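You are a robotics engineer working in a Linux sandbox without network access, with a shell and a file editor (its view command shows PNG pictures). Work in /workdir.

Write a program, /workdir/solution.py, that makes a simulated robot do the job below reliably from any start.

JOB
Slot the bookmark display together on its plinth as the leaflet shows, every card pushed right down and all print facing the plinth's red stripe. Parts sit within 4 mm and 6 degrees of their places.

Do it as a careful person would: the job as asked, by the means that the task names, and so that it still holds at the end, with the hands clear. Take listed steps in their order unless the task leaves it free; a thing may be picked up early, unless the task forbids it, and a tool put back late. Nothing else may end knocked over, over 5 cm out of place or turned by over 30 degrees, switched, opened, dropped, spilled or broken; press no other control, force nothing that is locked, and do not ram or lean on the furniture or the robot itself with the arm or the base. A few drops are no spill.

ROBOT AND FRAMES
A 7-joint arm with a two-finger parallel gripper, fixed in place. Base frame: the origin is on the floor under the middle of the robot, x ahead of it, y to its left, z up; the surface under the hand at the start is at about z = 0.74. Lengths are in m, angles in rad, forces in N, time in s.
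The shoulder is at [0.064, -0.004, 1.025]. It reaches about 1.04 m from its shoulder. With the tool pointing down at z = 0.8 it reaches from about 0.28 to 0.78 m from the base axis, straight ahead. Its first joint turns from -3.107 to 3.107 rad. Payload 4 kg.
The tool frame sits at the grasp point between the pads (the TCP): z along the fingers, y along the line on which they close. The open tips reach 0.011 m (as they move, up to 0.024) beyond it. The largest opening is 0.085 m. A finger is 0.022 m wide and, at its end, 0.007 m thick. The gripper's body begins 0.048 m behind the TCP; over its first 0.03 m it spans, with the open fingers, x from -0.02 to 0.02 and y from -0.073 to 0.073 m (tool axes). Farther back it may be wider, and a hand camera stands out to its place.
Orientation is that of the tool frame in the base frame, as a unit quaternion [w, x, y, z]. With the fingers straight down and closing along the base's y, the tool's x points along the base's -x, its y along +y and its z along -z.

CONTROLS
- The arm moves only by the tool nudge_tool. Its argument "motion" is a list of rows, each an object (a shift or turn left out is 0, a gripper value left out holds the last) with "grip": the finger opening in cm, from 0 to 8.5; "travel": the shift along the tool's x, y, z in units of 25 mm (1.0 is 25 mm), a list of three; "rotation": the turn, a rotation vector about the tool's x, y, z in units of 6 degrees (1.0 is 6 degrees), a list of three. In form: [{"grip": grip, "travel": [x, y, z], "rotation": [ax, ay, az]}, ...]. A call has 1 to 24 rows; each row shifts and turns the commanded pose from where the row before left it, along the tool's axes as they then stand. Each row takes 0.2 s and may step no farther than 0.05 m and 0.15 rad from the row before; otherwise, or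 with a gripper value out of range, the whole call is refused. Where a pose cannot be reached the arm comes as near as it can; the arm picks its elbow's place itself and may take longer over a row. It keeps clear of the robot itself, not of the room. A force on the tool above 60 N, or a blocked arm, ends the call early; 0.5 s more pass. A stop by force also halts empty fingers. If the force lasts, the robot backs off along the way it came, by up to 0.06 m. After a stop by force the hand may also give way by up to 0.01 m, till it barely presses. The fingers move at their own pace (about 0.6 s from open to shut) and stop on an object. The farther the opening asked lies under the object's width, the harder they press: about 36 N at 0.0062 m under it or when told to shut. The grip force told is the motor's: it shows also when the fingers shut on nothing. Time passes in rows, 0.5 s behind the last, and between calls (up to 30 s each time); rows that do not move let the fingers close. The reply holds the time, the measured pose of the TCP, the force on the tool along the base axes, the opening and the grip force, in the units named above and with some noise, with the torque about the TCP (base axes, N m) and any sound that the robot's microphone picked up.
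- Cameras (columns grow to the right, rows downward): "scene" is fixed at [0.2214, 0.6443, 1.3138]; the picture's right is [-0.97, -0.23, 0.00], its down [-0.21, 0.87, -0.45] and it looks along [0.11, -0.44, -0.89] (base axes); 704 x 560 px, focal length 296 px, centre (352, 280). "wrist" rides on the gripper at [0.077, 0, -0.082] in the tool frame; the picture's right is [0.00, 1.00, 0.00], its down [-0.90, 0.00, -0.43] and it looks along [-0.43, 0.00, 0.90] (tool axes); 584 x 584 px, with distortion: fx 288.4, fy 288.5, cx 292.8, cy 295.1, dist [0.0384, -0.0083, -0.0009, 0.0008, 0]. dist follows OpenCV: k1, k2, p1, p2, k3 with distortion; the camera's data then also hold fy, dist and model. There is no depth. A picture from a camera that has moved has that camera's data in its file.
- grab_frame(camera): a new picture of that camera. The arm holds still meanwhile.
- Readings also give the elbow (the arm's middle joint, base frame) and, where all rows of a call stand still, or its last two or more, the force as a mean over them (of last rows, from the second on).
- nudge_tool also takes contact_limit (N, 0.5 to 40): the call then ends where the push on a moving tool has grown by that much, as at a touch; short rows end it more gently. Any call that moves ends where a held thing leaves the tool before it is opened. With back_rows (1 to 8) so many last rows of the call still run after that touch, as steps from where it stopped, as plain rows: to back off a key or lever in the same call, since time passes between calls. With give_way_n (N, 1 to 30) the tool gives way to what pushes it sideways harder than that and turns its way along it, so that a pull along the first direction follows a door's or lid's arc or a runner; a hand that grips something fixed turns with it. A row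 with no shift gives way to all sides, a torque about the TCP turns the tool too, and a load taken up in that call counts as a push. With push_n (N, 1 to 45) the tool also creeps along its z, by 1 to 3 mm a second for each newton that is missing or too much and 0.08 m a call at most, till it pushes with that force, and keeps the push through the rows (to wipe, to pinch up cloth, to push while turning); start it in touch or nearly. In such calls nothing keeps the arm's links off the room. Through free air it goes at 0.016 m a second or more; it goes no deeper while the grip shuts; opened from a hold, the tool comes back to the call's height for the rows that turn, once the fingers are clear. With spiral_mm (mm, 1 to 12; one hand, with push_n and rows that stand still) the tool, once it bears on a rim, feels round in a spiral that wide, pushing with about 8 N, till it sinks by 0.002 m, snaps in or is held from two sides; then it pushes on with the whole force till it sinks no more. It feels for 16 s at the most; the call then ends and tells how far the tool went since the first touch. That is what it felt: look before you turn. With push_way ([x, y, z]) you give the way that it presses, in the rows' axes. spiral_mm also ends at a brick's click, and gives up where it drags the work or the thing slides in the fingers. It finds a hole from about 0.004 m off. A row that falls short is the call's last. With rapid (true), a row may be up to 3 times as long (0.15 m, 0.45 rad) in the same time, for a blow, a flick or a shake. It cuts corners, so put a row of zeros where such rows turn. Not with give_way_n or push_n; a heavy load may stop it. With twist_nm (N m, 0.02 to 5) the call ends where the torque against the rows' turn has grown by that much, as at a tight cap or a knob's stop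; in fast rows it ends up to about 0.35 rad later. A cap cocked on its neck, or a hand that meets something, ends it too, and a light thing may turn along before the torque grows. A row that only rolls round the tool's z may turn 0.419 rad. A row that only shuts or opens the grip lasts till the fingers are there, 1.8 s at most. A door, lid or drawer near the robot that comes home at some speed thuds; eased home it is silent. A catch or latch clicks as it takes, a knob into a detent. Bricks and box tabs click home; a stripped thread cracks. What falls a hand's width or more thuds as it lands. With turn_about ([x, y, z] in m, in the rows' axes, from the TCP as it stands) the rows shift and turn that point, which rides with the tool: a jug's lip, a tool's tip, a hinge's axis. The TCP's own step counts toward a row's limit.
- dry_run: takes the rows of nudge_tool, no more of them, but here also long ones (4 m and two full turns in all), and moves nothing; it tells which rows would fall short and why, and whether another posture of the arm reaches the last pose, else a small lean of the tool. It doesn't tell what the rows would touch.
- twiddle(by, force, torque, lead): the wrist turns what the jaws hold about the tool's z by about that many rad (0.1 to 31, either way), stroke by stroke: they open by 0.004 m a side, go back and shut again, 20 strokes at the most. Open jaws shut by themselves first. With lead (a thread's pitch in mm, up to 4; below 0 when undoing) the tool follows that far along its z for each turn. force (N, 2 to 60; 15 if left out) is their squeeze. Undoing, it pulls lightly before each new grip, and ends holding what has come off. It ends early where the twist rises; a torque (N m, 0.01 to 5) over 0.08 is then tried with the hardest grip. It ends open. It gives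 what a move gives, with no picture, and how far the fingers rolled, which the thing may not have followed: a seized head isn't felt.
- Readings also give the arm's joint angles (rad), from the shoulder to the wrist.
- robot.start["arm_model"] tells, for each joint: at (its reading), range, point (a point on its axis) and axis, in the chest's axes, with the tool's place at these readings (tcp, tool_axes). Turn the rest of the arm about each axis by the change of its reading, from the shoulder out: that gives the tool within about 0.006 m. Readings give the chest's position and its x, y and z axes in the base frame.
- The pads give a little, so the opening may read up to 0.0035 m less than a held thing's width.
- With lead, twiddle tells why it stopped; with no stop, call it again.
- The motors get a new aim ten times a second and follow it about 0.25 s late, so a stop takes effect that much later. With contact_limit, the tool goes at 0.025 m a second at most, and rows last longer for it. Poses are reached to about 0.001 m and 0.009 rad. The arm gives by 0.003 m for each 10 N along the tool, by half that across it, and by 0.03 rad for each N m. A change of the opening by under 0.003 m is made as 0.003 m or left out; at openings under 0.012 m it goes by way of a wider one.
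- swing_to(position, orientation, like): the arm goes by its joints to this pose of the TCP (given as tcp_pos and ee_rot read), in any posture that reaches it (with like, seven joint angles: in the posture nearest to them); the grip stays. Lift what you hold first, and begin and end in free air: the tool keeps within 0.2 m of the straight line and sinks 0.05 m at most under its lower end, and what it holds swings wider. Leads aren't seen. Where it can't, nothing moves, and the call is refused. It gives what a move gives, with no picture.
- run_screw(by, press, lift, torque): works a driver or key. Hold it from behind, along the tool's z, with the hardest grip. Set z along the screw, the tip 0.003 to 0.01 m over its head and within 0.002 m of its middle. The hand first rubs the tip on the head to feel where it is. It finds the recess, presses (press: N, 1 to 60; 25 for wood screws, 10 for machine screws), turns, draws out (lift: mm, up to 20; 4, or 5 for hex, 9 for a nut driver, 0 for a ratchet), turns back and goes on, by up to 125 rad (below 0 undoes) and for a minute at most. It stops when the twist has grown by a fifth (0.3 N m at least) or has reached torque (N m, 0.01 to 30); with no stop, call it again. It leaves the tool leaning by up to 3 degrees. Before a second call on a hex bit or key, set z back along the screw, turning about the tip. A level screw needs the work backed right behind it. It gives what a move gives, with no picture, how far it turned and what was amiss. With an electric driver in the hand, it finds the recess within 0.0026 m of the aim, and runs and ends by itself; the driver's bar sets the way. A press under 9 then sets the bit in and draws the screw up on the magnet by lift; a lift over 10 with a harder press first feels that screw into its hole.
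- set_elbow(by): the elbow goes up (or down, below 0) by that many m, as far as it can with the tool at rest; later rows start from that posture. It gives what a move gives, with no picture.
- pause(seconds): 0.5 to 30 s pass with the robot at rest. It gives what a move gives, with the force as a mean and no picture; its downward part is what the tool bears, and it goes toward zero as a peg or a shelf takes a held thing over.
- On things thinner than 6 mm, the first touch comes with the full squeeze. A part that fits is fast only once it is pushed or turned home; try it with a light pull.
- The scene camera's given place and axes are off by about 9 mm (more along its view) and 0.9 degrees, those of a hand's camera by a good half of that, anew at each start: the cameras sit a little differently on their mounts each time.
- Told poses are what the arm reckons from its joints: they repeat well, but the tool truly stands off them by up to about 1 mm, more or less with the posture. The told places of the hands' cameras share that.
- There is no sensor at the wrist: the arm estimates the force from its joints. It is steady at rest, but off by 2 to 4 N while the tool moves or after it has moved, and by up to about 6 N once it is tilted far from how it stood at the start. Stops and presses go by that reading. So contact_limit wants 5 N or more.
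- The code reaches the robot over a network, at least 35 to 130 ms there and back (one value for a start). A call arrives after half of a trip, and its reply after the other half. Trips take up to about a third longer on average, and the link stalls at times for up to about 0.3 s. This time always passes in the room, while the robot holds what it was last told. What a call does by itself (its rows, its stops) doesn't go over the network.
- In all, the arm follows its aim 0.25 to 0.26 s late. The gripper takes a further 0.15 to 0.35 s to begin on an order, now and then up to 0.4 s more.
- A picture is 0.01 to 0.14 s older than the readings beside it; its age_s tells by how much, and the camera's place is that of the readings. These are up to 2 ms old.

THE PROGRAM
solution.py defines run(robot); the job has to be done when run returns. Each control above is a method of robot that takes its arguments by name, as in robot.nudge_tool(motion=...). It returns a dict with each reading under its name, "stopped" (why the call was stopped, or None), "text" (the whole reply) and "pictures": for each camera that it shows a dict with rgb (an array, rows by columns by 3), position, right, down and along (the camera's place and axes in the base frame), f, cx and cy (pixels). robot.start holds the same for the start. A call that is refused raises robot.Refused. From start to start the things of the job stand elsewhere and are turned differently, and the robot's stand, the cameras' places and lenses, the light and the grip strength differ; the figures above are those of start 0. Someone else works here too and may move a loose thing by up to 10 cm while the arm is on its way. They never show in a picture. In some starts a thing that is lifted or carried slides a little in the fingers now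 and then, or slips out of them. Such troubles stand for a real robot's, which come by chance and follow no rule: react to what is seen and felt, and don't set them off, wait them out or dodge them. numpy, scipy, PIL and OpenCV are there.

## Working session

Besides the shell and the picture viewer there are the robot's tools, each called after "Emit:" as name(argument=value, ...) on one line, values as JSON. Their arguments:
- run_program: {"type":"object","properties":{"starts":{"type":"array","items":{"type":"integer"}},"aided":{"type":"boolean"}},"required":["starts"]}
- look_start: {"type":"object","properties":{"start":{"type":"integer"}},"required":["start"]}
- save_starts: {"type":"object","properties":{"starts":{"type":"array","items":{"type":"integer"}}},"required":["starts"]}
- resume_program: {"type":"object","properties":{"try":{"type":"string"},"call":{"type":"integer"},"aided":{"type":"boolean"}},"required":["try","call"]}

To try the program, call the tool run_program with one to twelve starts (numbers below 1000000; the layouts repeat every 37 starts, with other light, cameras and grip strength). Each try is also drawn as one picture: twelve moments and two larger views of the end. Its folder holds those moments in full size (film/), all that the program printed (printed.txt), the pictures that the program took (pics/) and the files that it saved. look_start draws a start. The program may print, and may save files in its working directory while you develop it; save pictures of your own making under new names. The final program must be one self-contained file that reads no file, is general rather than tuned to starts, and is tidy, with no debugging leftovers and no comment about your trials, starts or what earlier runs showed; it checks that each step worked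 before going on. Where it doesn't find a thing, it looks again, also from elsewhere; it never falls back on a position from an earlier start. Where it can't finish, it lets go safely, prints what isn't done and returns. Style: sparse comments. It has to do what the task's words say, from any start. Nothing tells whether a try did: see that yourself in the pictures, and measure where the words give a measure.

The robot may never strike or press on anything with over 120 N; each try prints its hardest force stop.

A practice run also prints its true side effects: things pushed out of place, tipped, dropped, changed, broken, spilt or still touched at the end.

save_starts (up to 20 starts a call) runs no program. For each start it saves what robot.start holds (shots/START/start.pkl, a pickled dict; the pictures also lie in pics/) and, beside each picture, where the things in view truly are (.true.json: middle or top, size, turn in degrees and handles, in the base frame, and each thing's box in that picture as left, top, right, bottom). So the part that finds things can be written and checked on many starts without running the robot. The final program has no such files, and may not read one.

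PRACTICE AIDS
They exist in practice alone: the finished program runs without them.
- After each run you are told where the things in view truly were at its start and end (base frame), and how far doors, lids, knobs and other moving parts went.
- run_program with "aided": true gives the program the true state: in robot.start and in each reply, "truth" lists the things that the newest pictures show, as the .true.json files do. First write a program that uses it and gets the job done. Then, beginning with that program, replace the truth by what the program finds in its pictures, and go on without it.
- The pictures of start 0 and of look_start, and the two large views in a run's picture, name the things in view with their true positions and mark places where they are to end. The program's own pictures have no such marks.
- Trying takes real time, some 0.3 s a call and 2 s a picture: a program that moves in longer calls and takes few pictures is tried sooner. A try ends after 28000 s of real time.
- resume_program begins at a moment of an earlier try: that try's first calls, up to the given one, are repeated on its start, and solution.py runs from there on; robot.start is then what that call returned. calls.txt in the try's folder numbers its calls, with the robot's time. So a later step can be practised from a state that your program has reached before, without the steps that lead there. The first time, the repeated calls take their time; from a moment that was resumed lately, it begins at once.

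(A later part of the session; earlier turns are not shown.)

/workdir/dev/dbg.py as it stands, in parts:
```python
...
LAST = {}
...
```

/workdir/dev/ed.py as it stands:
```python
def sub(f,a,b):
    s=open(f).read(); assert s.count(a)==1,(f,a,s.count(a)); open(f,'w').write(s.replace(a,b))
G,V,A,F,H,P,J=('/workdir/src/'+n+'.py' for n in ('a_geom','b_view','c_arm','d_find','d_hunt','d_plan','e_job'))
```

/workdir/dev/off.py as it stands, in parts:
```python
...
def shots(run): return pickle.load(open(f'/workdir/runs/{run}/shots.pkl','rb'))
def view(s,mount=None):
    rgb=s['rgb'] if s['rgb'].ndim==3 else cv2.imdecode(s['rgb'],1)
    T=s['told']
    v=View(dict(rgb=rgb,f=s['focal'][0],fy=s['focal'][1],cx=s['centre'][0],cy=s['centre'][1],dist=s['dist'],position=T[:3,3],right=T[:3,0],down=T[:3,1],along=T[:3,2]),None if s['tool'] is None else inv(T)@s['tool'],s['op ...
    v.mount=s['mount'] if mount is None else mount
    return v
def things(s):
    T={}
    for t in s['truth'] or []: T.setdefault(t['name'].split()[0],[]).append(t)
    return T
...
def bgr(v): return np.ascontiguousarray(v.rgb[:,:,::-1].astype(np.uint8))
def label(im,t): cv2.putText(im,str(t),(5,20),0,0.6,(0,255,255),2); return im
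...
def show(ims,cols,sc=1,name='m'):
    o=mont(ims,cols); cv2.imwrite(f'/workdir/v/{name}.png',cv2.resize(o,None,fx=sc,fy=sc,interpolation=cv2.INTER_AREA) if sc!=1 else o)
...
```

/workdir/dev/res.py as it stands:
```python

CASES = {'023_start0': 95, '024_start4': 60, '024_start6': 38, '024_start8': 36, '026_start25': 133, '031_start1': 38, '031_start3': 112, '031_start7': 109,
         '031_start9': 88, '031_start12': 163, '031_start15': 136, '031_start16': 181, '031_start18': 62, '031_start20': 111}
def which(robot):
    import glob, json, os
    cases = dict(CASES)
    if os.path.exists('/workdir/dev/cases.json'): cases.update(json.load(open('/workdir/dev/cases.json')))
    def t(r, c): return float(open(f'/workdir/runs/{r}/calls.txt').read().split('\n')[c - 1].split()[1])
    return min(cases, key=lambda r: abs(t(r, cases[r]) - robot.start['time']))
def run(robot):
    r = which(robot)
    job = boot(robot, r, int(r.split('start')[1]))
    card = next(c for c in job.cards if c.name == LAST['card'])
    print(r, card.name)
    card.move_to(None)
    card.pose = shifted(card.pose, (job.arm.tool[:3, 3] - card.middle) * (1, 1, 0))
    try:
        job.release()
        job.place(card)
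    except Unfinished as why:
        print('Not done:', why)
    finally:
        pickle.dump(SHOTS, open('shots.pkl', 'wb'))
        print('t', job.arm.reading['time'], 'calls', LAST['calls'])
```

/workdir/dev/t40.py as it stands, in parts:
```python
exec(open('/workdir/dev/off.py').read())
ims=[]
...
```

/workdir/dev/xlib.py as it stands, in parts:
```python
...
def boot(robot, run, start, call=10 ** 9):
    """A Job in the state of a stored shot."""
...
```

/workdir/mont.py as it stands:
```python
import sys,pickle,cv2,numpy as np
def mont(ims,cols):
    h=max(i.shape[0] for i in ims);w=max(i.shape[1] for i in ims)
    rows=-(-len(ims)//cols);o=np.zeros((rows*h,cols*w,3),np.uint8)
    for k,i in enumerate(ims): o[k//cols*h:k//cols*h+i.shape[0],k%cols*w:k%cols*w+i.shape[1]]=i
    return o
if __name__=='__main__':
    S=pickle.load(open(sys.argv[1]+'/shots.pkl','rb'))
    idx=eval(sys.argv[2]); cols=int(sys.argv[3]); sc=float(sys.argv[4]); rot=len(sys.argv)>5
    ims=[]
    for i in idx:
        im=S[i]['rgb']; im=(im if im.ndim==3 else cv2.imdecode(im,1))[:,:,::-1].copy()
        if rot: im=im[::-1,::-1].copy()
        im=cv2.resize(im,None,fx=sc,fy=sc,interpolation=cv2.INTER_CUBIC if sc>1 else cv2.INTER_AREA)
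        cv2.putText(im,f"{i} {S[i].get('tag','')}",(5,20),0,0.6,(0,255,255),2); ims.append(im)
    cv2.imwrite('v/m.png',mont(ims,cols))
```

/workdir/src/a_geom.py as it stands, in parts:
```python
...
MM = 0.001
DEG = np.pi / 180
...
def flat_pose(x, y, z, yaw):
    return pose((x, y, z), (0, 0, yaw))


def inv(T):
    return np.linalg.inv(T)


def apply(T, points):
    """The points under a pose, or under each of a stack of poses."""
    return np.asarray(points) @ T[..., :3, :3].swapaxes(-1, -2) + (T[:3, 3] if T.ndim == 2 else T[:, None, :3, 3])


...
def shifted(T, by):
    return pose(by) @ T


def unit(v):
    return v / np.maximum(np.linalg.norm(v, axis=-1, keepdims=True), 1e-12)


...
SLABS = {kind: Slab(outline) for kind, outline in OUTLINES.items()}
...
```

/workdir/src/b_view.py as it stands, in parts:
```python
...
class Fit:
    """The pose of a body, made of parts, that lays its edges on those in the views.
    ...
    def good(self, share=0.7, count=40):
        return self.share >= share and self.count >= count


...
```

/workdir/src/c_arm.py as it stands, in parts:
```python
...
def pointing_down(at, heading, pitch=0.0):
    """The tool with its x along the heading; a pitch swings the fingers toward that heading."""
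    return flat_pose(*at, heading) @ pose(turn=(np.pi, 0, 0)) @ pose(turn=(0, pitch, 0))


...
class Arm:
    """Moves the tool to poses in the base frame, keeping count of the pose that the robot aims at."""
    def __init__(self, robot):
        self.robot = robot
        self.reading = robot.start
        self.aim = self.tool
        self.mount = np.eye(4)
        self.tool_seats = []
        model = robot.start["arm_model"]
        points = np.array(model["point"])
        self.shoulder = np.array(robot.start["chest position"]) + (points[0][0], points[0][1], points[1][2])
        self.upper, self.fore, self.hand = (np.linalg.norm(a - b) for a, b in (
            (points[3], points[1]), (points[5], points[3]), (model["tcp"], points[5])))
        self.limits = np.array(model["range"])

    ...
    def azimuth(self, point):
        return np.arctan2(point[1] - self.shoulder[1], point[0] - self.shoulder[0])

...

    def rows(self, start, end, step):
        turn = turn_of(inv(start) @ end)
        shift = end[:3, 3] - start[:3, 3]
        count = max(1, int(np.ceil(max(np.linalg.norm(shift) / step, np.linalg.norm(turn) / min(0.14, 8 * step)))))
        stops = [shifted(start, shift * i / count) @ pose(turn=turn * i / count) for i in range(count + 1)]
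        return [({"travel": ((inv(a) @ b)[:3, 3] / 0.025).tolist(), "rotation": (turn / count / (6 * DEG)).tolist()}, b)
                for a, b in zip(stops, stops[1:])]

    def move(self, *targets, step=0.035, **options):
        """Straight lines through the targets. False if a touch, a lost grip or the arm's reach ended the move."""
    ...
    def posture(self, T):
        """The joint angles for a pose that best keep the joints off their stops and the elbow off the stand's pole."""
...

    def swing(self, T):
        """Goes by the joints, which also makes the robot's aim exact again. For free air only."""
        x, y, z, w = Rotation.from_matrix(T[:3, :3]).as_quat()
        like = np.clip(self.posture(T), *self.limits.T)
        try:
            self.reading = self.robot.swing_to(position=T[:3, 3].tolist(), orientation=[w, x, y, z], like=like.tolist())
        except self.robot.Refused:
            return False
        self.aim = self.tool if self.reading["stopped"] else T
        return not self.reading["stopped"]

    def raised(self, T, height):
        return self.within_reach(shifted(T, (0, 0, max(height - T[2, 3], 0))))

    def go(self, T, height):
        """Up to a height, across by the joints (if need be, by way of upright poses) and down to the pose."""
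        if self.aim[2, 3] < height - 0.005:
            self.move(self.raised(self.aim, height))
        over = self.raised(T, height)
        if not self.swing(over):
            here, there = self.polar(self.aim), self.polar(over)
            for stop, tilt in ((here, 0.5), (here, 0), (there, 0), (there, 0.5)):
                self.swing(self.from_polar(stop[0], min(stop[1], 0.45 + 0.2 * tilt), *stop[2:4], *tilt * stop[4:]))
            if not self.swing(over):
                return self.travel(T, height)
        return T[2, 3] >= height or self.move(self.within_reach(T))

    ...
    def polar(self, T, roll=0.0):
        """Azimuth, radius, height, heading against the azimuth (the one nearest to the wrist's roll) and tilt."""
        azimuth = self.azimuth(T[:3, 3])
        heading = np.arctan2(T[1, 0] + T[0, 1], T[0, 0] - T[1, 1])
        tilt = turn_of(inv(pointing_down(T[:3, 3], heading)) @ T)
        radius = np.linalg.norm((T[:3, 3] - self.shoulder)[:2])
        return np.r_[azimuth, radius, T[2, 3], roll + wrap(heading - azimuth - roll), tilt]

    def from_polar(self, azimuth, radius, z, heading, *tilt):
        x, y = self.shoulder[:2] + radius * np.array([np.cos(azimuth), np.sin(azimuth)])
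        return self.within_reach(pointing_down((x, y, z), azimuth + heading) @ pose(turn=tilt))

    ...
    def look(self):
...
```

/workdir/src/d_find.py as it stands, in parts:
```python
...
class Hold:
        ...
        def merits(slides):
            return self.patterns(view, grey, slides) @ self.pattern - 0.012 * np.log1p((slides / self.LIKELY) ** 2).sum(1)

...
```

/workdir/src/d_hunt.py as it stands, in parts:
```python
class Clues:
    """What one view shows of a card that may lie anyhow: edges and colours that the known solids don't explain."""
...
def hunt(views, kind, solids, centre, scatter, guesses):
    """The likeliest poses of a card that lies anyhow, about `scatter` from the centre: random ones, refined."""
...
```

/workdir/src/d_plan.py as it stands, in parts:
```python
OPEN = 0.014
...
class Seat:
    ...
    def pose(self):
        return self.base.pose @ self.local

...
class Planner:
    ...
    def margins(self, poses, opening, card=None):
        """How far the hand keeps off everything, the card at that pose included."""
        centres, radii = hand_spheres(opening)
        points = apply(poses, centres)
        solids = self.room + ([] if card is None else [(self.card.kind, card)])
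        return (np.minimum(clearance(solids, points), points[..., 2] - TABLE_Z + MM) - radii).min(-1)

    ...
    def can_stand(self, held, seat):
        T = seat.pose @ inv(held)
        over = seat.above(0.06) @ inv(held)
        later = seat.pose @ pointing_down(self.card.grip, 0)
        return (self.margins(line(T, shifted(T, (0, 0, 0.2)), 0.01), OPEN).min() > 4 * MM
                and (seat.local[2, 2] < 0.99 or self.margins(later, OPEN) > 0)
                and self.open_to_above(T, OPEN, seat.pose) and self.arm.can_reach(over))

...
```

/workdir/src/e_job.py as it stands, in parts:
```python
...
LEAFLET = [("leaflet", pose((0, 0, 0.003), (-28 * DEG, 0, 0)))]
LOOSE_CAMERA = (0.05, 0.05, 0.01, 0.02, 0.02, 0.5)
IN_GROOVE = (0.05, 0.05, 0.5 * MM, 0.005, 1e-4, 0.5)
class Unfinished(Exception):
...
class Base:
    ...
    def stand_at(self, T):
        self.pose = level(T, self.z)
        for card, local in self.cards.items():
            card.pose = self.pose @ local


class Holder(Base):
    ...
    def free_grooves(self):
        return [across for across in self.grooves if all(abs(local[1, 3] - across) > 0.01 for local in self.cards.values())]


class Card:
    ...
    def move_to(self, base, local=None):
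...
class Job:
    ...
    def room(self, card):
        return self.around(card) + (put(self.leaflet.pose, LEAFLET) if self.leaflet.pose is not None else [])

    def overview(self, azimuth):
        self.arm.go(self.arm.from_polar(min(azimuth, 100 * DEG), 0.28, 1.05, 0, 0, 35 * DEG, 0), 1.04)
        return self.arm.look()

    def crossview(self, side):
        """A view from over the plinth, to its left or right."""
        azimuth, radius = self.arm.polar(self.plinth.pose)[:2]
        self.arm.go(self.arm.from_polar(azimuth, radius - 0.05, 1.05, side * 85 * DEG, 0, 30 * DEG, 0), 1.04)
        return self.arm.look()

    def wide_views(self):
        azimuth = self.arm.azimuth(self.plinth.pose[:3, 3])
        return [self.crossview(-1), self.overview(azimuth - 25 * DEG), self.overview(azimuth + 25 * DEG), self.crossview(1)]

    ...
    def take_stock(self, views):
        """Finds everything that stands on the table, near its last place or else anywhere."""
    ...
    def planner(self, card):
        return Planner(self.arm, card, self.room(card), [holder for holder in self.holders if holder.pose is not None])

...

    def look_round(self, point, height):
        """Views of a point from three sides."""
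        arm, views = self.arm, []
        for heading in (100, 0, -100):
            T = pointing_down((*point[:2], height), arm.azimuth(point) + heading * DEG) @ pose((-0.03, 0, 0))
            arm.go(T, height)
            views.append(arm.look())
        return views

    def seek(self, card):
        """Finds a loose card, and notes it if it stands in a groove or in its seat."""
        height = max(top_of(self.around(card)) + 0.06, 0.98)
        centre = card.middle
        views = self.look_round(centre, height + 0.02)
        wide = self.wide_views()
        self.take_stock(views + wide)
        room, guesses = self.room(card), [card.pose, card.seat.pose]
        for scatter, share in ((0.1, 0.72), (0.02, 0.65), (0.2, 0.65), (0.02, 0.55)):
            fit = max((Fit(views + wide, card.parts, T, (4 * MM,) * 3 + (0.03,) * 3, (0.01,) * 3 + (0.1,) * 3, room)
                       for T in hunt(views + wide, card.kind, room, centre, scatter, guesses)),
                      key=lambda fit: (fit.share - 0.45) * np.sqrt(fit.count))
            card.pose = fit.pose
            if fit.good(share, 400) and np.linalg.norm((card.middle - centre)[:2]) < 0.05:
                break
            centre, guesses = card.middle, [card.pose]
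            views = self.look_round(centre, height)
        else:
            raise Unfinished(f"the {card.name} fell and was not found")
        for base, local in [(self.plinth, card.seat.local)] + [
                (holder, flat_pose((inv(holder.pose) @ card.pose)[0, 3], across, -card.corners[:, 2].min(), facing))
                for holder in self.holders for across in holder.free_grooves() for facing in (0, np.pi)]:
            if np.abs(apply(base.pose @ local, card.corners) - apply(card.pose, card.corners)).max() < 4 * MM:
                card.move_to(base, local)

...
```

```bash
cd /workdir && grep -a "like\|joint" runs/044_start15/log.txt | sed -n '10,40p' | sed 's/np.float64//g' | python -c "
import sys,re
for l in sys.stdin: print(re.sub(r'(\d\.\d{2})\d+',r'\1',l.rstrip())[:300])"; python -c "
import pickle; s=pickle.load(open('shots/0/start.pkl','rb')); print(s['arm_model']['range'])"
```

```text
    swing like [0.43, 0.47, -0.0, 1.47, -0.0, 1.21, -1.81] got [0.44, 0.46, 0.02, 1.47, -0.01, 1.21, -1.79]
    swing like [-0.52, 0.34, -0.0, 2.15, -1.1, 1.38, -2.2] got [-0.49, 0.34, 0.03, 2.16, -1.1, 1.4, -2.19]
{'position': [0.39, 0.58, 1.08], 'orientation': [(-0.09), (0.86), (0.44), (0.19)], 'like': [1.07, 0.57, -0.0, 1.05, 0.06, 1.08, -0.14]}
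{'position': [0.42, 0.17, 1.08], 'orientation': [(0.03), (0.11), (0.95), (0.28)], 'like': [-1.15, 0.35, -1.54, 1.83, -0.14, 0.97, 2.63]}
{'position': [0.42, 0.17, 1.08], 'orientation': [(7.48e-18), (0.12), (0.99), (6.07e-17)], 'like': [0.43, 0.22, -0.0, 1.48, -9.63e-17, 1.42, 2.46]}
{'position': [0.28, 0.39, 1.08], 'orientation': [(5.44e-17), (0.88), (0.45), (2.80e-17)], 'like': [1.05, 0.33, -0.0, 1.34, 1.22e-16, 1.46, -0.10]}
{'position': [0.33, 0.47, 1.08], 'orientation': [(-0.04), (0.88), (0.45), (0.09)], 'like': [1.06, 0.41, -0.0, 1.23, 0.02, 1.26, -0.12]}
{'position': [0.39, 0.58, 1.08], 'orientation': [(-0.09), (0.86), (0.44), (0.19)], 'like': [1.07, 0.57, -0.0, 1.05, 0.06, 1.08, -0.14]}
    nudge_tool 24 None tcp [0.45, 0.27, 1.08] F [-1.1, 1.2, -1.3] o 0.00 STOP None ['joint angles: [0.09, 0.94, -0.71, 0.71, -0.17, 2.05, -2.86]', 'out of reach, approached as far as the arm can: row 13 (row 13: joint 6 at its end (1 is at the shoulder); short by 0.00 m and 0.08 rad)']
    swing like [0.65, 0.6, -0.0, 1.18, -0.0, 1.37, 1.8] got [0.62, 0.6, -0.04, 1.18, 0.02, 1.37, 1.78]
    swing like [0.71, 0.51, -0.0, 1.33, 0.0, 1.3, 0.0] got [0.72, 0.51, 0.02, 1.33, -0.02, 1.3, 0.01]
    swing like [0.76, 0.6, -0.0, 1.18, -0.0, 1.37, -1.8] got [0.77, 0.6, 0.02, 1.18, -0.02, 1.37, -1.78]
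    swing like [1.06, 0.49, -0.0, 1.33, 0.51, 1.46, -1.89] got [1.07, 0.49, 0.02, 1.33, 0.5, 1.46, -1.88]
    swing like [0.31, -0.49, -0.0, 2.36, 0.0, 0.66, 0.0] got [0.3, -0.49, 0.01, 2.36, -0.01, 0.66, 0.01]
    swing like [1.18, -0.49, -0.0, 2.36, 0.0, 0.66, 0.0] got [1.16, -0.49, -0.01, 2.36, -0.01, 0.66, 0.02]
    swing like [0.43, 0.49, -0.0, 1.33, -0.51, 1.46, 1.89] got [0.42, 0.49, -0.01, 1.33, -0.51, 1.46, 1.89]
    swing like [-0.16, 0.73, -0.0, 1.68, -1.11, 1.7, -2.03] got [-0.16, 0.73, 0.01, 1.69, -1.11, 1.7, -2.03]
{'position': [0.32, 0.48, 1.08], 'orientation': [(0.07), (-0.45), (0.88), (0.03)], 'like': [0.60, 0.59, -0.95, 1.15, 0.56, 1.45, 2.64]}
    swing like [0.64, 0.41, 0.66, 1.53, -0.9, 1.55, -2.51] got [0.62, 0.39, 0.63, 1.55, -0.87, 1.54, -2.52]
{'position': [0.42, 0.26, 1.08], 'orientation': [(-1.43e-17), (-0.23), (0.97), (5.95e-17)], 'like': [-0.04, 0.50, -1.12, 1.34, 0.45, 1.56, 2.58]}
{'position': [0.27, 0.39, 1.08], 'orientation': [(-2.80e-17), (-0.45), (0.88), (5.44e-17)], 'like': [0.41, 0.50, -1.12, 1.34, 0.45, 1.56, 2.60]}
{'position': [0.32, 0.48, 1.08], 'orientation': [(0.03), (-0.45), (0.88), (0.01)], 'like': [0.66, 0.63, -0.90, 1.05, 0.52, 1.57, 2.68]}
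{'position': [0.32, 0.48, 1.08], 'orientation': [(0.07), (-0.45), (0.88), (0.03)], 'like': [0.60, 0.59, -0.95, 1.15, 0.56, 1.45, 2.64]}
    nudge_tool 24 None tcp [0.43, 0.31, 1.08] F [0.0, 1.2, -0.8] o 0.00 STOP None ['joint angles: [0.3, 0.86, -0.68, 0.69, 0.04, 2.05, -2.26]', 'out of reach, approached as far as the arm can: row 14 (row 14: joint 6 at its end (1 is at the shoulder); short by 0.00 m and 0.07 rad)']
    swing like [0.78, 0.49, -0.0, 1.36, -0.0, 1.29, 1.8] got [0.77, 0.49, -0.02, 1.36, 0.01, 1.3, 1.8]
    swing like [0.84, 0.41, -0.0, 1.5, 0.0, 1.24, 0.0] got [0.84, 0.4, 0.0, 1.5, -0.0, 1.24, 0.0]
    swing like [0.9, 0.49, -0.0, 1.36, -0.0, 1.29, -1.8] got [0.91, 0.48, 0.02, 1.37, -0.01, 1.29, -1.79]
    swing like [1.06, 0.49, -0.0, 1.33, 0.51, 1.46, -1.89] got [1.05, 0.49, 0.0, 1.33, 0.51, 1.46, -1.88]
    swing like [0.31, -0.49, -0.0, 2.36, 0.0, 0.66, 0.0] got [0.3, -0.49, -0.0, 2.36, -0.0, 0.66, 0.0]
    swing like [1.18, -0.49, -0.0, 2.36, 0.0, 0.66, 0.0] got [1.15, -0.49, -0.01, 2.36, -0.02, 0.66, 0.03]
    swing like [0.43, 0.49, -0.0, 1.33, -0.51, 1.46, 1.89] got [0.42, 0.49, -0.02, 1.33, -0.5, 1.46, 1.88]
[[-3.05433, 3.05433], [-2.19911, 2.19911], [-3.05433, 3.05433], [0.03491, 2.53073], [-3.05433, 3.05433], [-2.04204, 2.04204], [-3.05433, 3.05433]]
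```

```bash
cd /workdir && sed -n '1,3p;28,40p' runs/044_start15/calls.txt; wc -l runs/044_start15/calls.txt; grep -n "swing_to\|nudge" runs/044_start15/calls.txt | sed -n '1,2p'
```

```text
1 1.4 s nudge_tool
2 1.4 s grab_frame
3 2.6 s nudge_tool
28 65.0 s grab_frame
29 66.6 s nudge_tool
30 66.7 s grab_frame
31 69.9 s nudge_tool
32 71.1 s nudge_tool
33 71.1 s grab_frame
34 72.3 s nudge_tool
35 72.4 s grab_frame
36 76.9 s nudge_tool
37 77.0 s grab_frame
38 84.3 s nudge_tool
39 84.4 s grab_frame
40 85.7 s nudge_tool
274 runs/044_start15/calls.txt
1:1 1.4 s nudge_tool
3:3 2.6 s nudge_tool
```

```bash
cd /workdir && sed -n '160,176p' runs/044_start15/calls.txt; cat > /tmp/x.py <<'E'

def run(robot):
    job = boot(robot, '044_start15', 15); arm = job.arm
    np.set_printoptions(precision=2)
    def q(): return np.array(arm.reading['joint angles'])
    print('q', q(), 'tcp', arm.reading['tcp_pos'], 'mine', arm.posture(arm.tool), 'polar', arm.polar(arm.tool))
    def sw(T, like, tag):
        x, y, z, w = Rotation.from_matrix(T[:3, :3]).as_quat()
        try:
            arm.reading = robot.swing_to(position=T[:3, 3].tolist(), orientation=[w, x, y, z], **({} if like is None else dict(like=list(map(float, like))))); arm.aim = T
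            print(tag, 'ok', q()); return True
        except robot.Refused as e: print(tag, 'refused', like)
    for k in range(3):
        arm.move(shifted(arm.aim, (0, 0, 0.04))); print('up', arm.reading['tcp_pos'], q(), arm.posture(arm.aim))
    here = arm.polar(arm.aim)
    for f in (1, 0.75, 0.5, 0.25, 0):
        T = arm.from_polar(*here[:4], *f * here[4:]); sw(T, arm.posture(T), f'tilt {f}') or sw(T, q(), 'same') or sw(T, None, 'none')
E
./mk dev/xlib.py /tmp/x.py
```

```text
160 329.2 s nudge_tool
161 330.1 s nudge_tool
162 334.0 s swing_to
163 336.1 s nudge_tool
164 336.2 s grab_frame
165 338.0 s nudge_tool
166 340.8 s nudge_tool
167 341.9 s nudge_tool
168 344.7 s nudge_tool
169 345.5 s nudge_tool
170 350.0 s nudge_tool
171 351.7 s nudge_tool
172 355.7 s nudge_tool
173 363.8 s nudge_tool
174 365.4 s nudge_tool
175 366.4 s nudge_tool
176 367.5 s nudge_tool
```

Emit:
resume_program(try="044_start15", call=170, aided=true)

```text
start 15: the program ran to its end; ended at 377 s after 10 calls; force stops 0; side effects: cd back is still touched; picture: runs/046_start15/film.png
truly, at the start (base frame, m): display plinth middle [0.459, 0.368, 0.746], turned -122.0 degrees; yellow tier card middle [0.515, 0.101, 0.781], turned -27.0 degrees; orange tier card middle [0.537, 0.144, 0.793], turned -27.0 degrees; red tier card middle [0.559, 0.186, 0.804], turned -27.0 degrees; header card middle [0.58, 0.229, 0.818], turned -27.0 degrees; side card middle [0.357, 0.537, 0.809], turned -36.0 degrees; side card middle [0.268, 0.601, 0.809], turned -36.0 degrees; divider card middle [0.307, 0.561, 0.813], turned -36.0 degrees; grooved card holder middle [0.548, 0.165, 0.753], turned -27.0 degrees; bookmark display leaflet middle [0.65, 0.551, 0.873],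 turned -52.0 degrees; grooved card holder middle [0.313, 0.569, 0.753], turned 54.0 degrees
truly, at the end (base frame, m): display plinth middle [0.458, 0.367, 0.746], turned -121.0 degrees; yellow tier card middle [0.418, 0.392, 0.787], turned -121.0 degrees; orange tier card middle [0.451, 0.372, 0.799], turned -121.0 degrees; red tier card middle [0.5, 0.153, 1.008], turned -14.0 degrees; header card middle [0.581, 0.227, 0.818], turned -26.0 degrees; side card middle [0.427, 0.314, 0.804], turned -121.0 degrees; side card middle [0.491, 0.42, 0.804], turned -121.0 degrees; divider card middle [0.308, 0.561, 0.813], turned -36.0 degrees; grooved card holder middle [0.55, 0.162, 0.753], turned -26.0 degrees
q [-0.41  0.68 -0.1   2.29 -1.4   1.11 -1.77] tcp [0.4291, 0.1708, 0.9167] mine [-0.33  0.67 -0.    2.29 -1.41  1.17 -1.76] polar [ 0.43  0.41  0.92  2.46 -1.15 -0.   -0.  ]
up [0.4285, 0.1706, 0.9564] [-0.41  0.56 -0.1   2.28 -1.34  1.14 -1.92] [-0.33  0.55 -0.    2.28 -1.36  1.19 -1.91]
up [0.4295, 0.1707, 0.9963] [-0.41  0.44 -0.09  2.24 -1.29  1.19 -2.07] [-0.33  0.44 -0.    2.25 -1.3   1.23 -2.06]
up [0.4292, 0.1704, 1.0365] [-0.41  0.34 -0.09  2.2  -1.24  1.24 -2.22] [-0.33  0.33 -0.    2.2  -1.25  1.27 -2.21]
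tilt 1 ok [-0.33  0.33  0.01  2.2  -1.25  1.28 -2.2 ]
tilt 0.75 ok [ 0.45  0.2   0.74  2.1  -1.09  1.24 -2.52]
  refused swing_to [] it found no way there; nothing moved
tilt 0.5 refused [-1.08  0.45 -1.52  1.94 -0.02  0.83  2.55]
same ok [ 0.93  0.16  1.05  1.96 -0.79  1.15 -2.92]
  refused swing_to [] it found no way there; nothing moved
tilt 0.25 refused [-0.61  0.26 -1.07  1.77  0.    1.06  2.47]
same ok [ 1.32  0.39  1.49  1.8  -0.7   1.34 -3.06]
tilt 0 ok [ 0.47  0.25  0.05  1.6  -0.01  1.29  2.48]
```

```bash
cd /workdir && python - <<'E'
exec(open('/workdir/dev/ed.py').read())
sub(A,'''        model = robot.start["arm_model"]
''','''        self.model = model = robot.start["arm_model"]
        self.chest = np.array(robot.start["chest position"])
''')
sub(A,'self.shoulder = np.array(robot.start["chest position"]) + (','self.shoulder = self.chest + (')
sub(A,'''    def rows(self, start, end, step):
''','''    def tool_for(self, joints):
        T, tool = pose(self.chest), pose(self.model["tcp"])
        tool[:3, :3] = np.transpose(self.model["tool_axes"])
        for angle, at, point, axis in zip(joints, self.model["at"], self.model["point"], self.model["axis"]):
            T = T @ pose(point, (angle - at) * unit(np.array(axis))) @ inv(pose(point))
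        return T @ tool

    def rows(self, start, end, step):
''')
sub(A,'''    def swing(self, T):
''','''    def swing(self, T, like=None):
''')
sub(A,"like = np.clip(self.posture(T), *self.limits.T)","like = np.clip(self.posture(T) if like is None else like, *self.limits.T)")
sub(A,'''        if not self.swing(over):
            here, there = self.polar(self.aim), self.polar(over)
            for stop, tilt in ((here, 0.5), (here, 0), (there, 0), (there, 0.5)):
                self.swing(self.from_polar(stop[0], min(stop[1], 0.45 + 0.2 * tilt), *stop[2:4], *tilt * stop[4:]))
            if not self.swing(over):
''','''        if not self.swing(over):
            for joints in np.linspace(self.reading["joint angles"], self.posture(over), 6)[1:-1]:
                self.swing(self.raised(self.tool_for(joints), height), joints)
            if not self.swing(over):
''')
sub(A,"(if need be, by way of upright poses)","(if need be, in stages)")
exec(open('/workdir/dev/off.py').read())
class R: pass
robot=R(); robot.start=pickle.load(open('/workdir/shots/15/start.pkl','rb')); arm=Arm(robot)
print(robot.start['arm_model'].keys(), robot.start['arm_model']['tool_axes'])
q0=np.array([-0.41,0.34,-0.09,2.2,-1.24,1.24,-2.22]); T=arm.tool_for(q0); print(T, arm.joints(T))
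for q1 in ([1.07,0.57,0,1.05,0.06,1.08,-0.14],[0.43,0.22,0,1.48,0,1.42,2.46],[-1.15,0.35,-1.54,1.83,-0.14,0.97,2.63]):
    print([round(arm.tool_for(q)[2,3],3) for q in np.linspace(q0,q1,9)])
for q in np.random.default_rng(0).uniform(-1,1,(3,7))+(0,0.5,0,1.3,0,0.9,0):
    q[2]=0; print(q, arm.joints(arm.tool_for(q)))
E
```

```text
dict_keys(['at', 'range', 'point', 'axis', 'slides', 'tcp', 'tool_axes']) [[-1.0, 0.0004, -0.0019], [0.0004, 1.0, 0.0015], [0.0019, 0.0015, -1.0]]
[[-0.97  0.11  0.22  0.43]
 [ 0.25  0.4   0.88  0.17]
 [ 0.01  0.91 -0.41  1.04]
 [ 0.    0.    0.    1.  ]] [-0.33  0.34 -0.    2.2  -1.25  1.27 -2.21]
[np.float64(1.035), np.float64(1.018), np.float64(1.002), np.float64(0.991), np.float64(0.987), np.float64(0.993), np.float64(1.011), np.float64(1.041), np.float64(1.084)]
[np.float64(1.035), np.float64(1.031), np.float64(1.026), np.float64(1.022), np.float64(1.021), np.float64(1.025), np.float64(1.036), np.float64(1.056), np.float64(1.086)]
[np.float64(1.035), np.float64(1.032), np.float64(1.029), np.float64(1.028), np.float64(1.029), np.float64(1.034), np.float64(1.044), np.float64(1.06), np.float64(1.085)]
[0.27 0.04 0.   0.33 0.63 1.73 0.21] [ 0.28  0.04 -0.    0.33  0.63  1.73  0.21]
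[ 0.46  0.59  0.    1.93 -0.99  1.61 -0.93] [ 0.46  0.59 -0.    1.93 -1.    1.61 -0.93]
[ 0.46 -0.15  0.    1.38 -0.4   0.75 -0.94] [ 0.46 -0.15 -0.    1.38 -0.39  0.74 -0.95]
```

```bash
cd /workdir && cat > dev/t42.py <<'E'
exec(open('/workdir/dev/off.py').read())
class R: pass
def state(r,i):
    S=shots(r); s=S[i]
    robot=R(); robot.start=pickle.load(open(f"/workdir/shots/{int(r.split('start')[1])%37}/start.pkl",'rb'))
    job=Job(robot); job.arm.mount=s['mount']; job.plinth.stand_at(s['plinth'])
    for h,T in zip(job.holders,s['holders']): h.stand_at(T)
    if s['leaflet'] is not None: job.leaflet.stand_at(s['leaflet'])
    for c,(k,T,_),(b,local) in zip(job.cards,s['cards'],s['bases']):
        c.move_to(None if b is None else (job.plinth,*job.holders)[b],local); c.pose=T
    return job,[c for c in job.cards if c.name==s['card']][0],S
if __name__=='__main__':
    r=sys.argv[1]; S=shots(r); idx=[i for i,s in enumerate(S) if s['tag'].startswith('rescue')]; print(idx)
    job,card,S=state(r,idx[1]); P=job.planner(card)
    for h in job.holders:
        for a in h.free_grooves():
            for f in (0,np.pi):
                S0=h.pose@flat_pose(0,a,0,f); print(a,f,[round(P.margins(S0@pointing_down(card.grip,hd),OPEN)*1000,1) for hd in (0,np.pi)])
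    show([label(bgr(view(S[i])),i) for i in (idx[0]-1,idx[0],idx[1]-2,idx[1],idx[1]+1,idx[2]-2)],3,0.75)
E
python dev/t42.py 041_start9
```

```text
[10, 23, 42]
-0.055 0 [np.float64(-7.8), np.float64(-7.8)]
-0.055 3.141592653589793 [np.float64(-7.8), np.float64(-7.8)]
0.055 0 [np.float64(-7.8), np.float64(-7.8)]
0.055 3.141592653589793 [np.float64(-7.8), np.float64(-7.8)]
-0.07200000000000001 0 [np.float64(-2.2), np.float64(-2.2)]
-0.07200000000000001 3.141592653589793 [np.float64(-2.2), np.float64(-2.2)]
```

View /workdir/v/m.png

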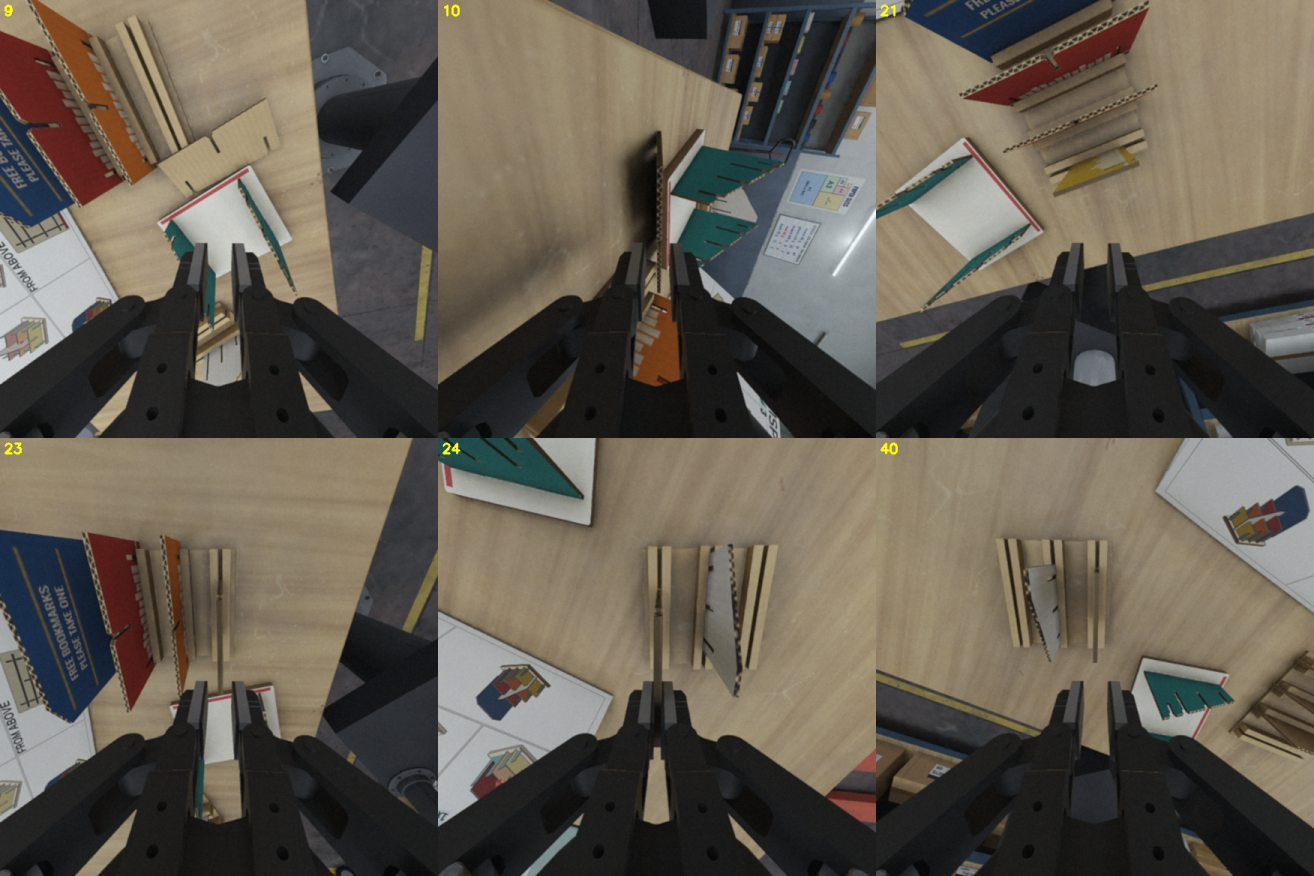

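```bash
cd /workdir && python - <<'E'
exec(open('/workdir/dev/ed.py').read())
sub(P,"self.margins(later, OPEN) > 0)","self.margins(later, OPEN) > -3 * MM)")
E
cat > dev/t43.py <<'E'
__name__='x'
exec(open('/workdir/dev/t42.py').read())
import multiprocessing as mp
def jobs(runs):
    for r in runs:
        S=shots(r)
        for i,s in enumerate(S):
            if s['tag'].startswith('crossview<wide_views<seek') and S[i-1]['tag'].startswith('overview'): yield r,i
def one(a):
    r,i=a
    job,card,S=state(r,i)
    vs=[view(s) for s in S[i-6:i+1]]
    job.take_stock(vs); room=job.room(card)
    ts=[t for s in S[i-6:i+1] for t in things(s).get(card.kind,[])]
    ts=[t for t in ts if all(np.linalg.norm(t['centre']-c.middle)>0.01 for c in job.cards if c is not card and c.kind==card.kind)]
    t0=time.time()
    cands=hunt(vs,card.kind,room,card.middle,0.1,[card.pose,card.seat.pose]); t1=time.time()-t0
    clues,slab=[Clues(v,card.kind,room) for v in vs],SLABS[card.kind]
    rim, ways, face = map(np.float32, (*slab.rim(7 * MM), slab.face(19 * MM)))
    out=[]
    for T in cands:
        f=Fit(vs, card.parts, T, (4 * MM,) * 3 + (0.03,) * 3, (0.01,) * 3 + (0.1,) * 3, room)
        m=np.mean([c.merits(f.pose[None],rim,ways,face,1)[0] for c in clues])
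        d=min([np.linalg.norm(apply(f.pose,slab.middle)-t['centre']) for t in ts]+[1])*1000
        out.append(f"{'*' if d<3.5 else ' '}{m:.2f}/{f.share:.2f}/{f.count:<4d}")
    return f'{r[:11]:11s} {i:2d} {card.kind:7s} {t1:.0f}s '+' '.join(out)
with mp.Pool(2) as p:
    for l in p.imap(one,list(jobs(sys.argv[1:]))): print(l,flush=True)
E
OMP_NUM_THREADS=1 OPENBLAS_NUM_THREADS=1 python dev/t43.py 035_start25 036_start6 037_start3 039_start18 040_start7 041_start9 042_start12 043_start16 044_start15 045_start20
```

```text
Traceback (most recent call last):
  File "/workdir/dev/t43.py", line 28, in <module>
    for l in p.imap(one,list(jobs(sys.argv[1:]))): print(l,flush=True)
             ~~~~~~^^^^^^^^^^^^^^^^^^^^^^^^^^^^^^
_pickle.PicklingError: Can't pickle <function one at 0x7faab43f0fe0>: import of module 'x' failed
```

```bash
cd /workdir && sed -i "s/^import multiprocessing as mp/import multiprocessing as mp\n__name__='__main__'/" dev/t43.py && OMP_NUM_THREADS=1 OPENBLAS_NUM_THREADS=1 python dev/t43.py 035_start25 036_start6 037_start3 039_start18 040_start7 041_start9 042_start12 043_start16 044_start15 045_start20
```

```text
035_start25  6 red     13s *0.28/0.87/2567 *0.28/0.87/2559 *0.28/0.87/2575 *0.26/0.62/2640  -0.20/0.24/1830  -0.16/0.15/1388
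035_start25 17 red     13s *0.39/0.86/2597 *0.39/0.86/2597 *0.39/0.86/2597 *0.39/0.86/2597  -0.03/0.16/2468  -0.11/0.22/944 
036_start6   6 side    12s *0.15/0.68/2280  0.12/0.46/2254  0.09/0.37/2098  0.09/0.38/2148  -0.08/0.16/2301  -0.14/0.13/1981
037_start3   6 orange  11s *0.42/0.87/1838 *0.40/0.71/1823 *0.42/0.87/1838 *0.33/0.37/1786  -0.05/0.27/1529  -0.16/0.17/1130
039_start18  6 side    11s *0.87/0.92/2051 *0.87/0.92/2062 *0.87/0.92/2113 *0.63/0.41/1881  -0.13/0.07/2881  -0.16/0.09/2629
039_start18 23 side    12s  0.14/0.43/1883  0.13/0.33/2109 *0.16/0.82/1733  0.10/0.31/2135 *0.16/0.82/1736  -0.28/0.12/2201
040_start7   6 orange  12s *0.63/0.90/2279 *0.62/0.83/2308 *0.57/0.57/2285  0.48/0.50/2084  -0.01/0.21/1602  -0.10/0.20/1530
041_start9   6 yellow  11s *0.33/0.79/1984 *0.33/0.79/1981 *0.23/0.62/1728  0.23/0.64/1794  -0.17/0.18/1527  -0.17/0.12/1971
041_start9  19 yellow  11s  0.03/0.66/41    0.04/0.12/1474  0.04/0.12/1441  0.03/0.39/174  *-0.01/0.69/1257  -0.21/0.16/1378
041_start9  32 yellow  11s  0.02/0.67/613   0.03/0.69/621   -0.01/0.43/126   0.02/0.62/318  *0.03/0.65/1134  -0.14/0.14/1401
041_start9  51 yellow  11s  0.05/0.76/263   0.03/0.69/244   0.02/0.65/321   0.03/0.63/632  *0.03/0.67/1206  -0.15/0.17/1297
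042_start12  6 divider 12s *0.67/0.89/2259 *0.67/0.89/2259 *0.68/0.85/2243 *0.67/0.87/2220  -0.15/0.28/1387  -0.07/0.31/909 
043_start16  6 header  13s *0.67/0.87/1447 *0.67/0.87/1458 *0.67/0.87/1448 *0.67/0.86/1440  -0.03/0.16/1699  -0.13/0.32/1195
043_start16 19 header  13s  0.15/0.54/1540  0.15/0.56/1313 *0.17/0.84/1319  0.16/0.57/1557 *0.17/0.83/1320  -0.12/0.33/689 
044_start15  6 red     13s *0.28/0.88/2518 *0.28/0.88/2518 *0.28/0.87/2518 *0.28/0.84/2567  -0.13/0.41/1180  -0.12/0.21/1740
044_start15 17 red     13s *0.34/0.76/2730 *0.35/0.72/2705 *0.36/0.70/2704  0.26/0.35/2489  0.10/0.22/2719  -0.16/0.07/1674
044_start15 25 red     14s *0.33/0.84/2822 *0.34/0.82/2833 *0.37/0.73/2845 *0.34/0.65/2836  -0.22/0.20/2524  -0.19/0.17/1989
045_start20  6 orange  12s *0.12/0.80/1521  0.06/0.65/269   0.01/0.82/399   0.08/0.54/466   -0.00/0.33/1470 *0.12/0.81/1521
```

```bash
cd /workdir && python - <<'E'
exec(open('/workdir/dev/ed.py').read())
s=open(J).read()
a=s.index("    def look_round("); b=s.index("        for base, local in [(self.plinth")
s=s[:a]+'''    def look_round(self, point):
        """Slanting views of a point from three sides."""
        arm, views = self.arm, []
        for heading in (100, 0, -100):
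            T = pointing_down(point, arm.azimuth(point) + heading * DEG, -20 * DEG) @ pose((-0.015, 0, 0))
            arm.go(T @ pose((0, 0, (HIGH - T[2, 3]) / T[2, 2])), HIGH)
            views.append(arm.look())
        return views

    def seek(self, card):
        """Finds a loose card, and notes it if it stands in a groove or in its seat."""
        centre = card.middle
        views = self.look_round(centre)
        wide = self.wide_views()
        self.take_stock(views + wide)
        room, guesses = self.room(card), [card.pose, card.seat.pose]
        for scatter, share in ((0.1, 0.72), (0.02, 0.65), (0.2, 0.65), (0.02, 0.55)):
            fit = max((Fit(views + wide, card.parts, T, (4 * MM,) * 3 + (0.03,) * 3, (0.01,) * 3 + (0.1,) * 3, room)
                       for T in hunt(views + wide, card.kind, room, centre, scatter, guesses)),
                      key=lambda fit: (fit.share - 0.45) * fit.count)
            card.pose = fit.pose
            if fit.good(share, 700) and np.linalg.norm((card.middle - centre)[:2]) < 0.08:
                break
            centre, guesses = card.middle, [card.pose]
            views = self.look_round(centre)
        else:
            raise Unfinished(f"the {card.name} fell and was not found")
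'''+s[b:]
s=s.replace("LOOSE_CAMERA = ","HIGH = 1.04\nLOOSE_CAMERA = ",1).replace("0, 0, 35 * DEG, 0), 1.04)","0, 0, 35 * DEG, 0), HIGH)").replace("0, 30 * DEG, 0), 1.04)","0, 30 * DEG, 0), HIGH)")
open(J,'w').write(s)
E
./mk dev/xlib.py dev/res.py
```

```text
(no output)
```

Emit:
resume_program(try="041_start9", call=88, aided=true)

```text
start 9: the program ran to its end; ended at 342 s after 72 calls; force stops 0; side effects: none; picture: runs/047_start9/film.png
truly, at the start (base frame, m): display plinth middle [0.312, 0.345, 0.746], turned 61.0 degrees; yellow tier card middle [0.475, 0.216, 0.781], turned -42.0 degrees; orange tier card middle [0.507, 0.252, 0.793], turned -42.0 degrees; red tier card middle [0.538, 0.287, 0.804], turned -42.0 degrees; header card middle [0.57, 0.323, 0.818], turned -42.0 degrees; side card middle [0.25, 0.563, 0.809], turned -18.0 degrees; side card middle [0.146, 0.598, 0.809], turned -18.0 degrees; divider card middle [0.195, 0.571, 0.813], turned -18.0 degrees; grooved card holder middle [0.523, 0.269, 0.753], turned -42.0 degrees; bookmark display leaflet middle [0.562, 0.561, 0.873], turned -49.0 degrees
truly, at the end (base frame, m): display plinth middle [0.311, 0.344, 0.746], turned 60.0 degrees; yellow tier card middle [0.352, 0.32, 0.787], turned 60.0 degrees; orange tier card middle [0.507, 0.251, 0.793], turned -41.0 degrees; red tier card middle [0.538, 0.287, 0.804], turned -41.0 degrees; header card middle [0.57, 0.323, 0.818], turned -41.0 degrees; side card middle [0.342, 0.398, 0.804], turned 60.0 degrees; side card middle [0.28, 0.29, 0.804], turned 60.0 degrees; divider card middle [0.194, 0.572, 0.813], turned -19.0 degrees; grooved card holder middle [0.523, 0.269, 0.753], turned -41.0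 degrees; bookmark display leaflet middle [0.562, 0.561, 0.873], turned -49.0 degrees; grooved card holder middle [0.197, 0.581, 0.753], turned 71.0 degrees
031_start9 yellow tier
  seek yellow tier calls 2-17 35s base None true[ 0.5 -0.3  0.7] yaw 0.7 tilt 66/66
  plan cost 2.7 open 0.013 pitch 0 at [-20.    0.   85.6] askew 0 lean 0 3s
  refused swing_to ['stand', 'rescue'] it found no way there; nothing moved
  feel yellow tier
  stand yellow tier calls 27-47 50s base 2 
  rescue yellow tier calls 17-47 96s base 2 
t 342.3 calls 71
```

Emit:
resume_program(try="044_start15", call=136, aided=true)

```text
start 15: the program ran to its end; ended at 407 s after 81 calls; force stops 0; side effects: none; picture: runs/048_start15/film.png
truly, at the start (base frame, m): display plinth middle [0.459, 0.368, 0.746], turned -122.0 degrees; yellow tier card middle [0.515, 0.101, 0.781], turned -27.0 degrees; orange tier card middle [0.537, 0.144, 0.793], turned -27.0 degrees; red tier card middle [0.559, 0.186, 0.804], turned -27.0 degrees; header card middle [0.58, 0.229, 0.818], turned -27.0 degrees; side card middle [0.357, 0.537, 0.809], turned -36.0 degrees; side card middle [0.268, 0.601, 0.809], turned -36.0 degrees; divider card middle [0.307, 0.561, 0.813], turned -36.0 degrees; grooved card holder middle [0.548, 0.165, 0.753], turned -27.0 degrees; bookmark display leaflet middle [0.65, 0.551, 0.873], turned -52.0 degrees; grooved card holder middle [0.313, 0.569, 0.753], turned 54.0 degrees
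truly, at the end (base frame, m): display plinth middle [0.458, 0.367, 0.746], turned -121.0 degrees; yellow tier card middle [0.418, 0.392, 0.787], turned -121.0 degrees; orange tier card middle [0.451, 0.371, 0.799], turned -121.0 degrees; red tier card middle [0.484, 0.351, 0.81], turned -121.0 degrees; header card middle [0.581, 0.227, 0.818], turned -26.0 degrees; side card middle [0.427, 0.314, 0.804], turned -121.0 degrees; side card middle [0.491, 0.42, 0.804], turned -121.0 degrees; divider card middle [0.308, 0.56, 0.813], turned -36.0 degrees; grooved card holder middle [0.314, 0.568, 0.753], turned 54.0 degrees; bookmark display leaflet middle [0.65, 0.551, 0.873], turned -52.0 degrees; grooved card holder middle [0.549, 0.162, 0.753], turned -26.0 degrees
031_start15 red tier
  seek red tier calls 2-16 30s base None true[-1.   0.3  0.2] yaw -0.1 tilt 90/90
  plan cost 2.8 open 0.022 pitch -24 at [-49.2   7.1 116.4] askew 0 lean 30 3s
  refused swing_to ['stand', 'rescue'] it found no way there; nothing moved
  feel red tier
  no press red tier call 47
  stand red tier calls 26-56 48s base 1 
  rescue red tier calls 16-56 100s base 1 
t 407.3 calls 80
```

```bash
cd /workdir && cat >> dev/inject.py <<'E'
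_place = Job.place
def place_once(self, card):
    _place(self, card)
    if 'drop' in LAST: raise Unfinished('(test ends here) recovered')
Job.place = place_once
E
printf '\nSALT, CHOICE = 1, [0, 1, 1, 2, 3, 4, 5, 6]\n' > /tmp/s.py; ./mk dev/inject.py /tmp/s.py
```

```text
(no output)
```

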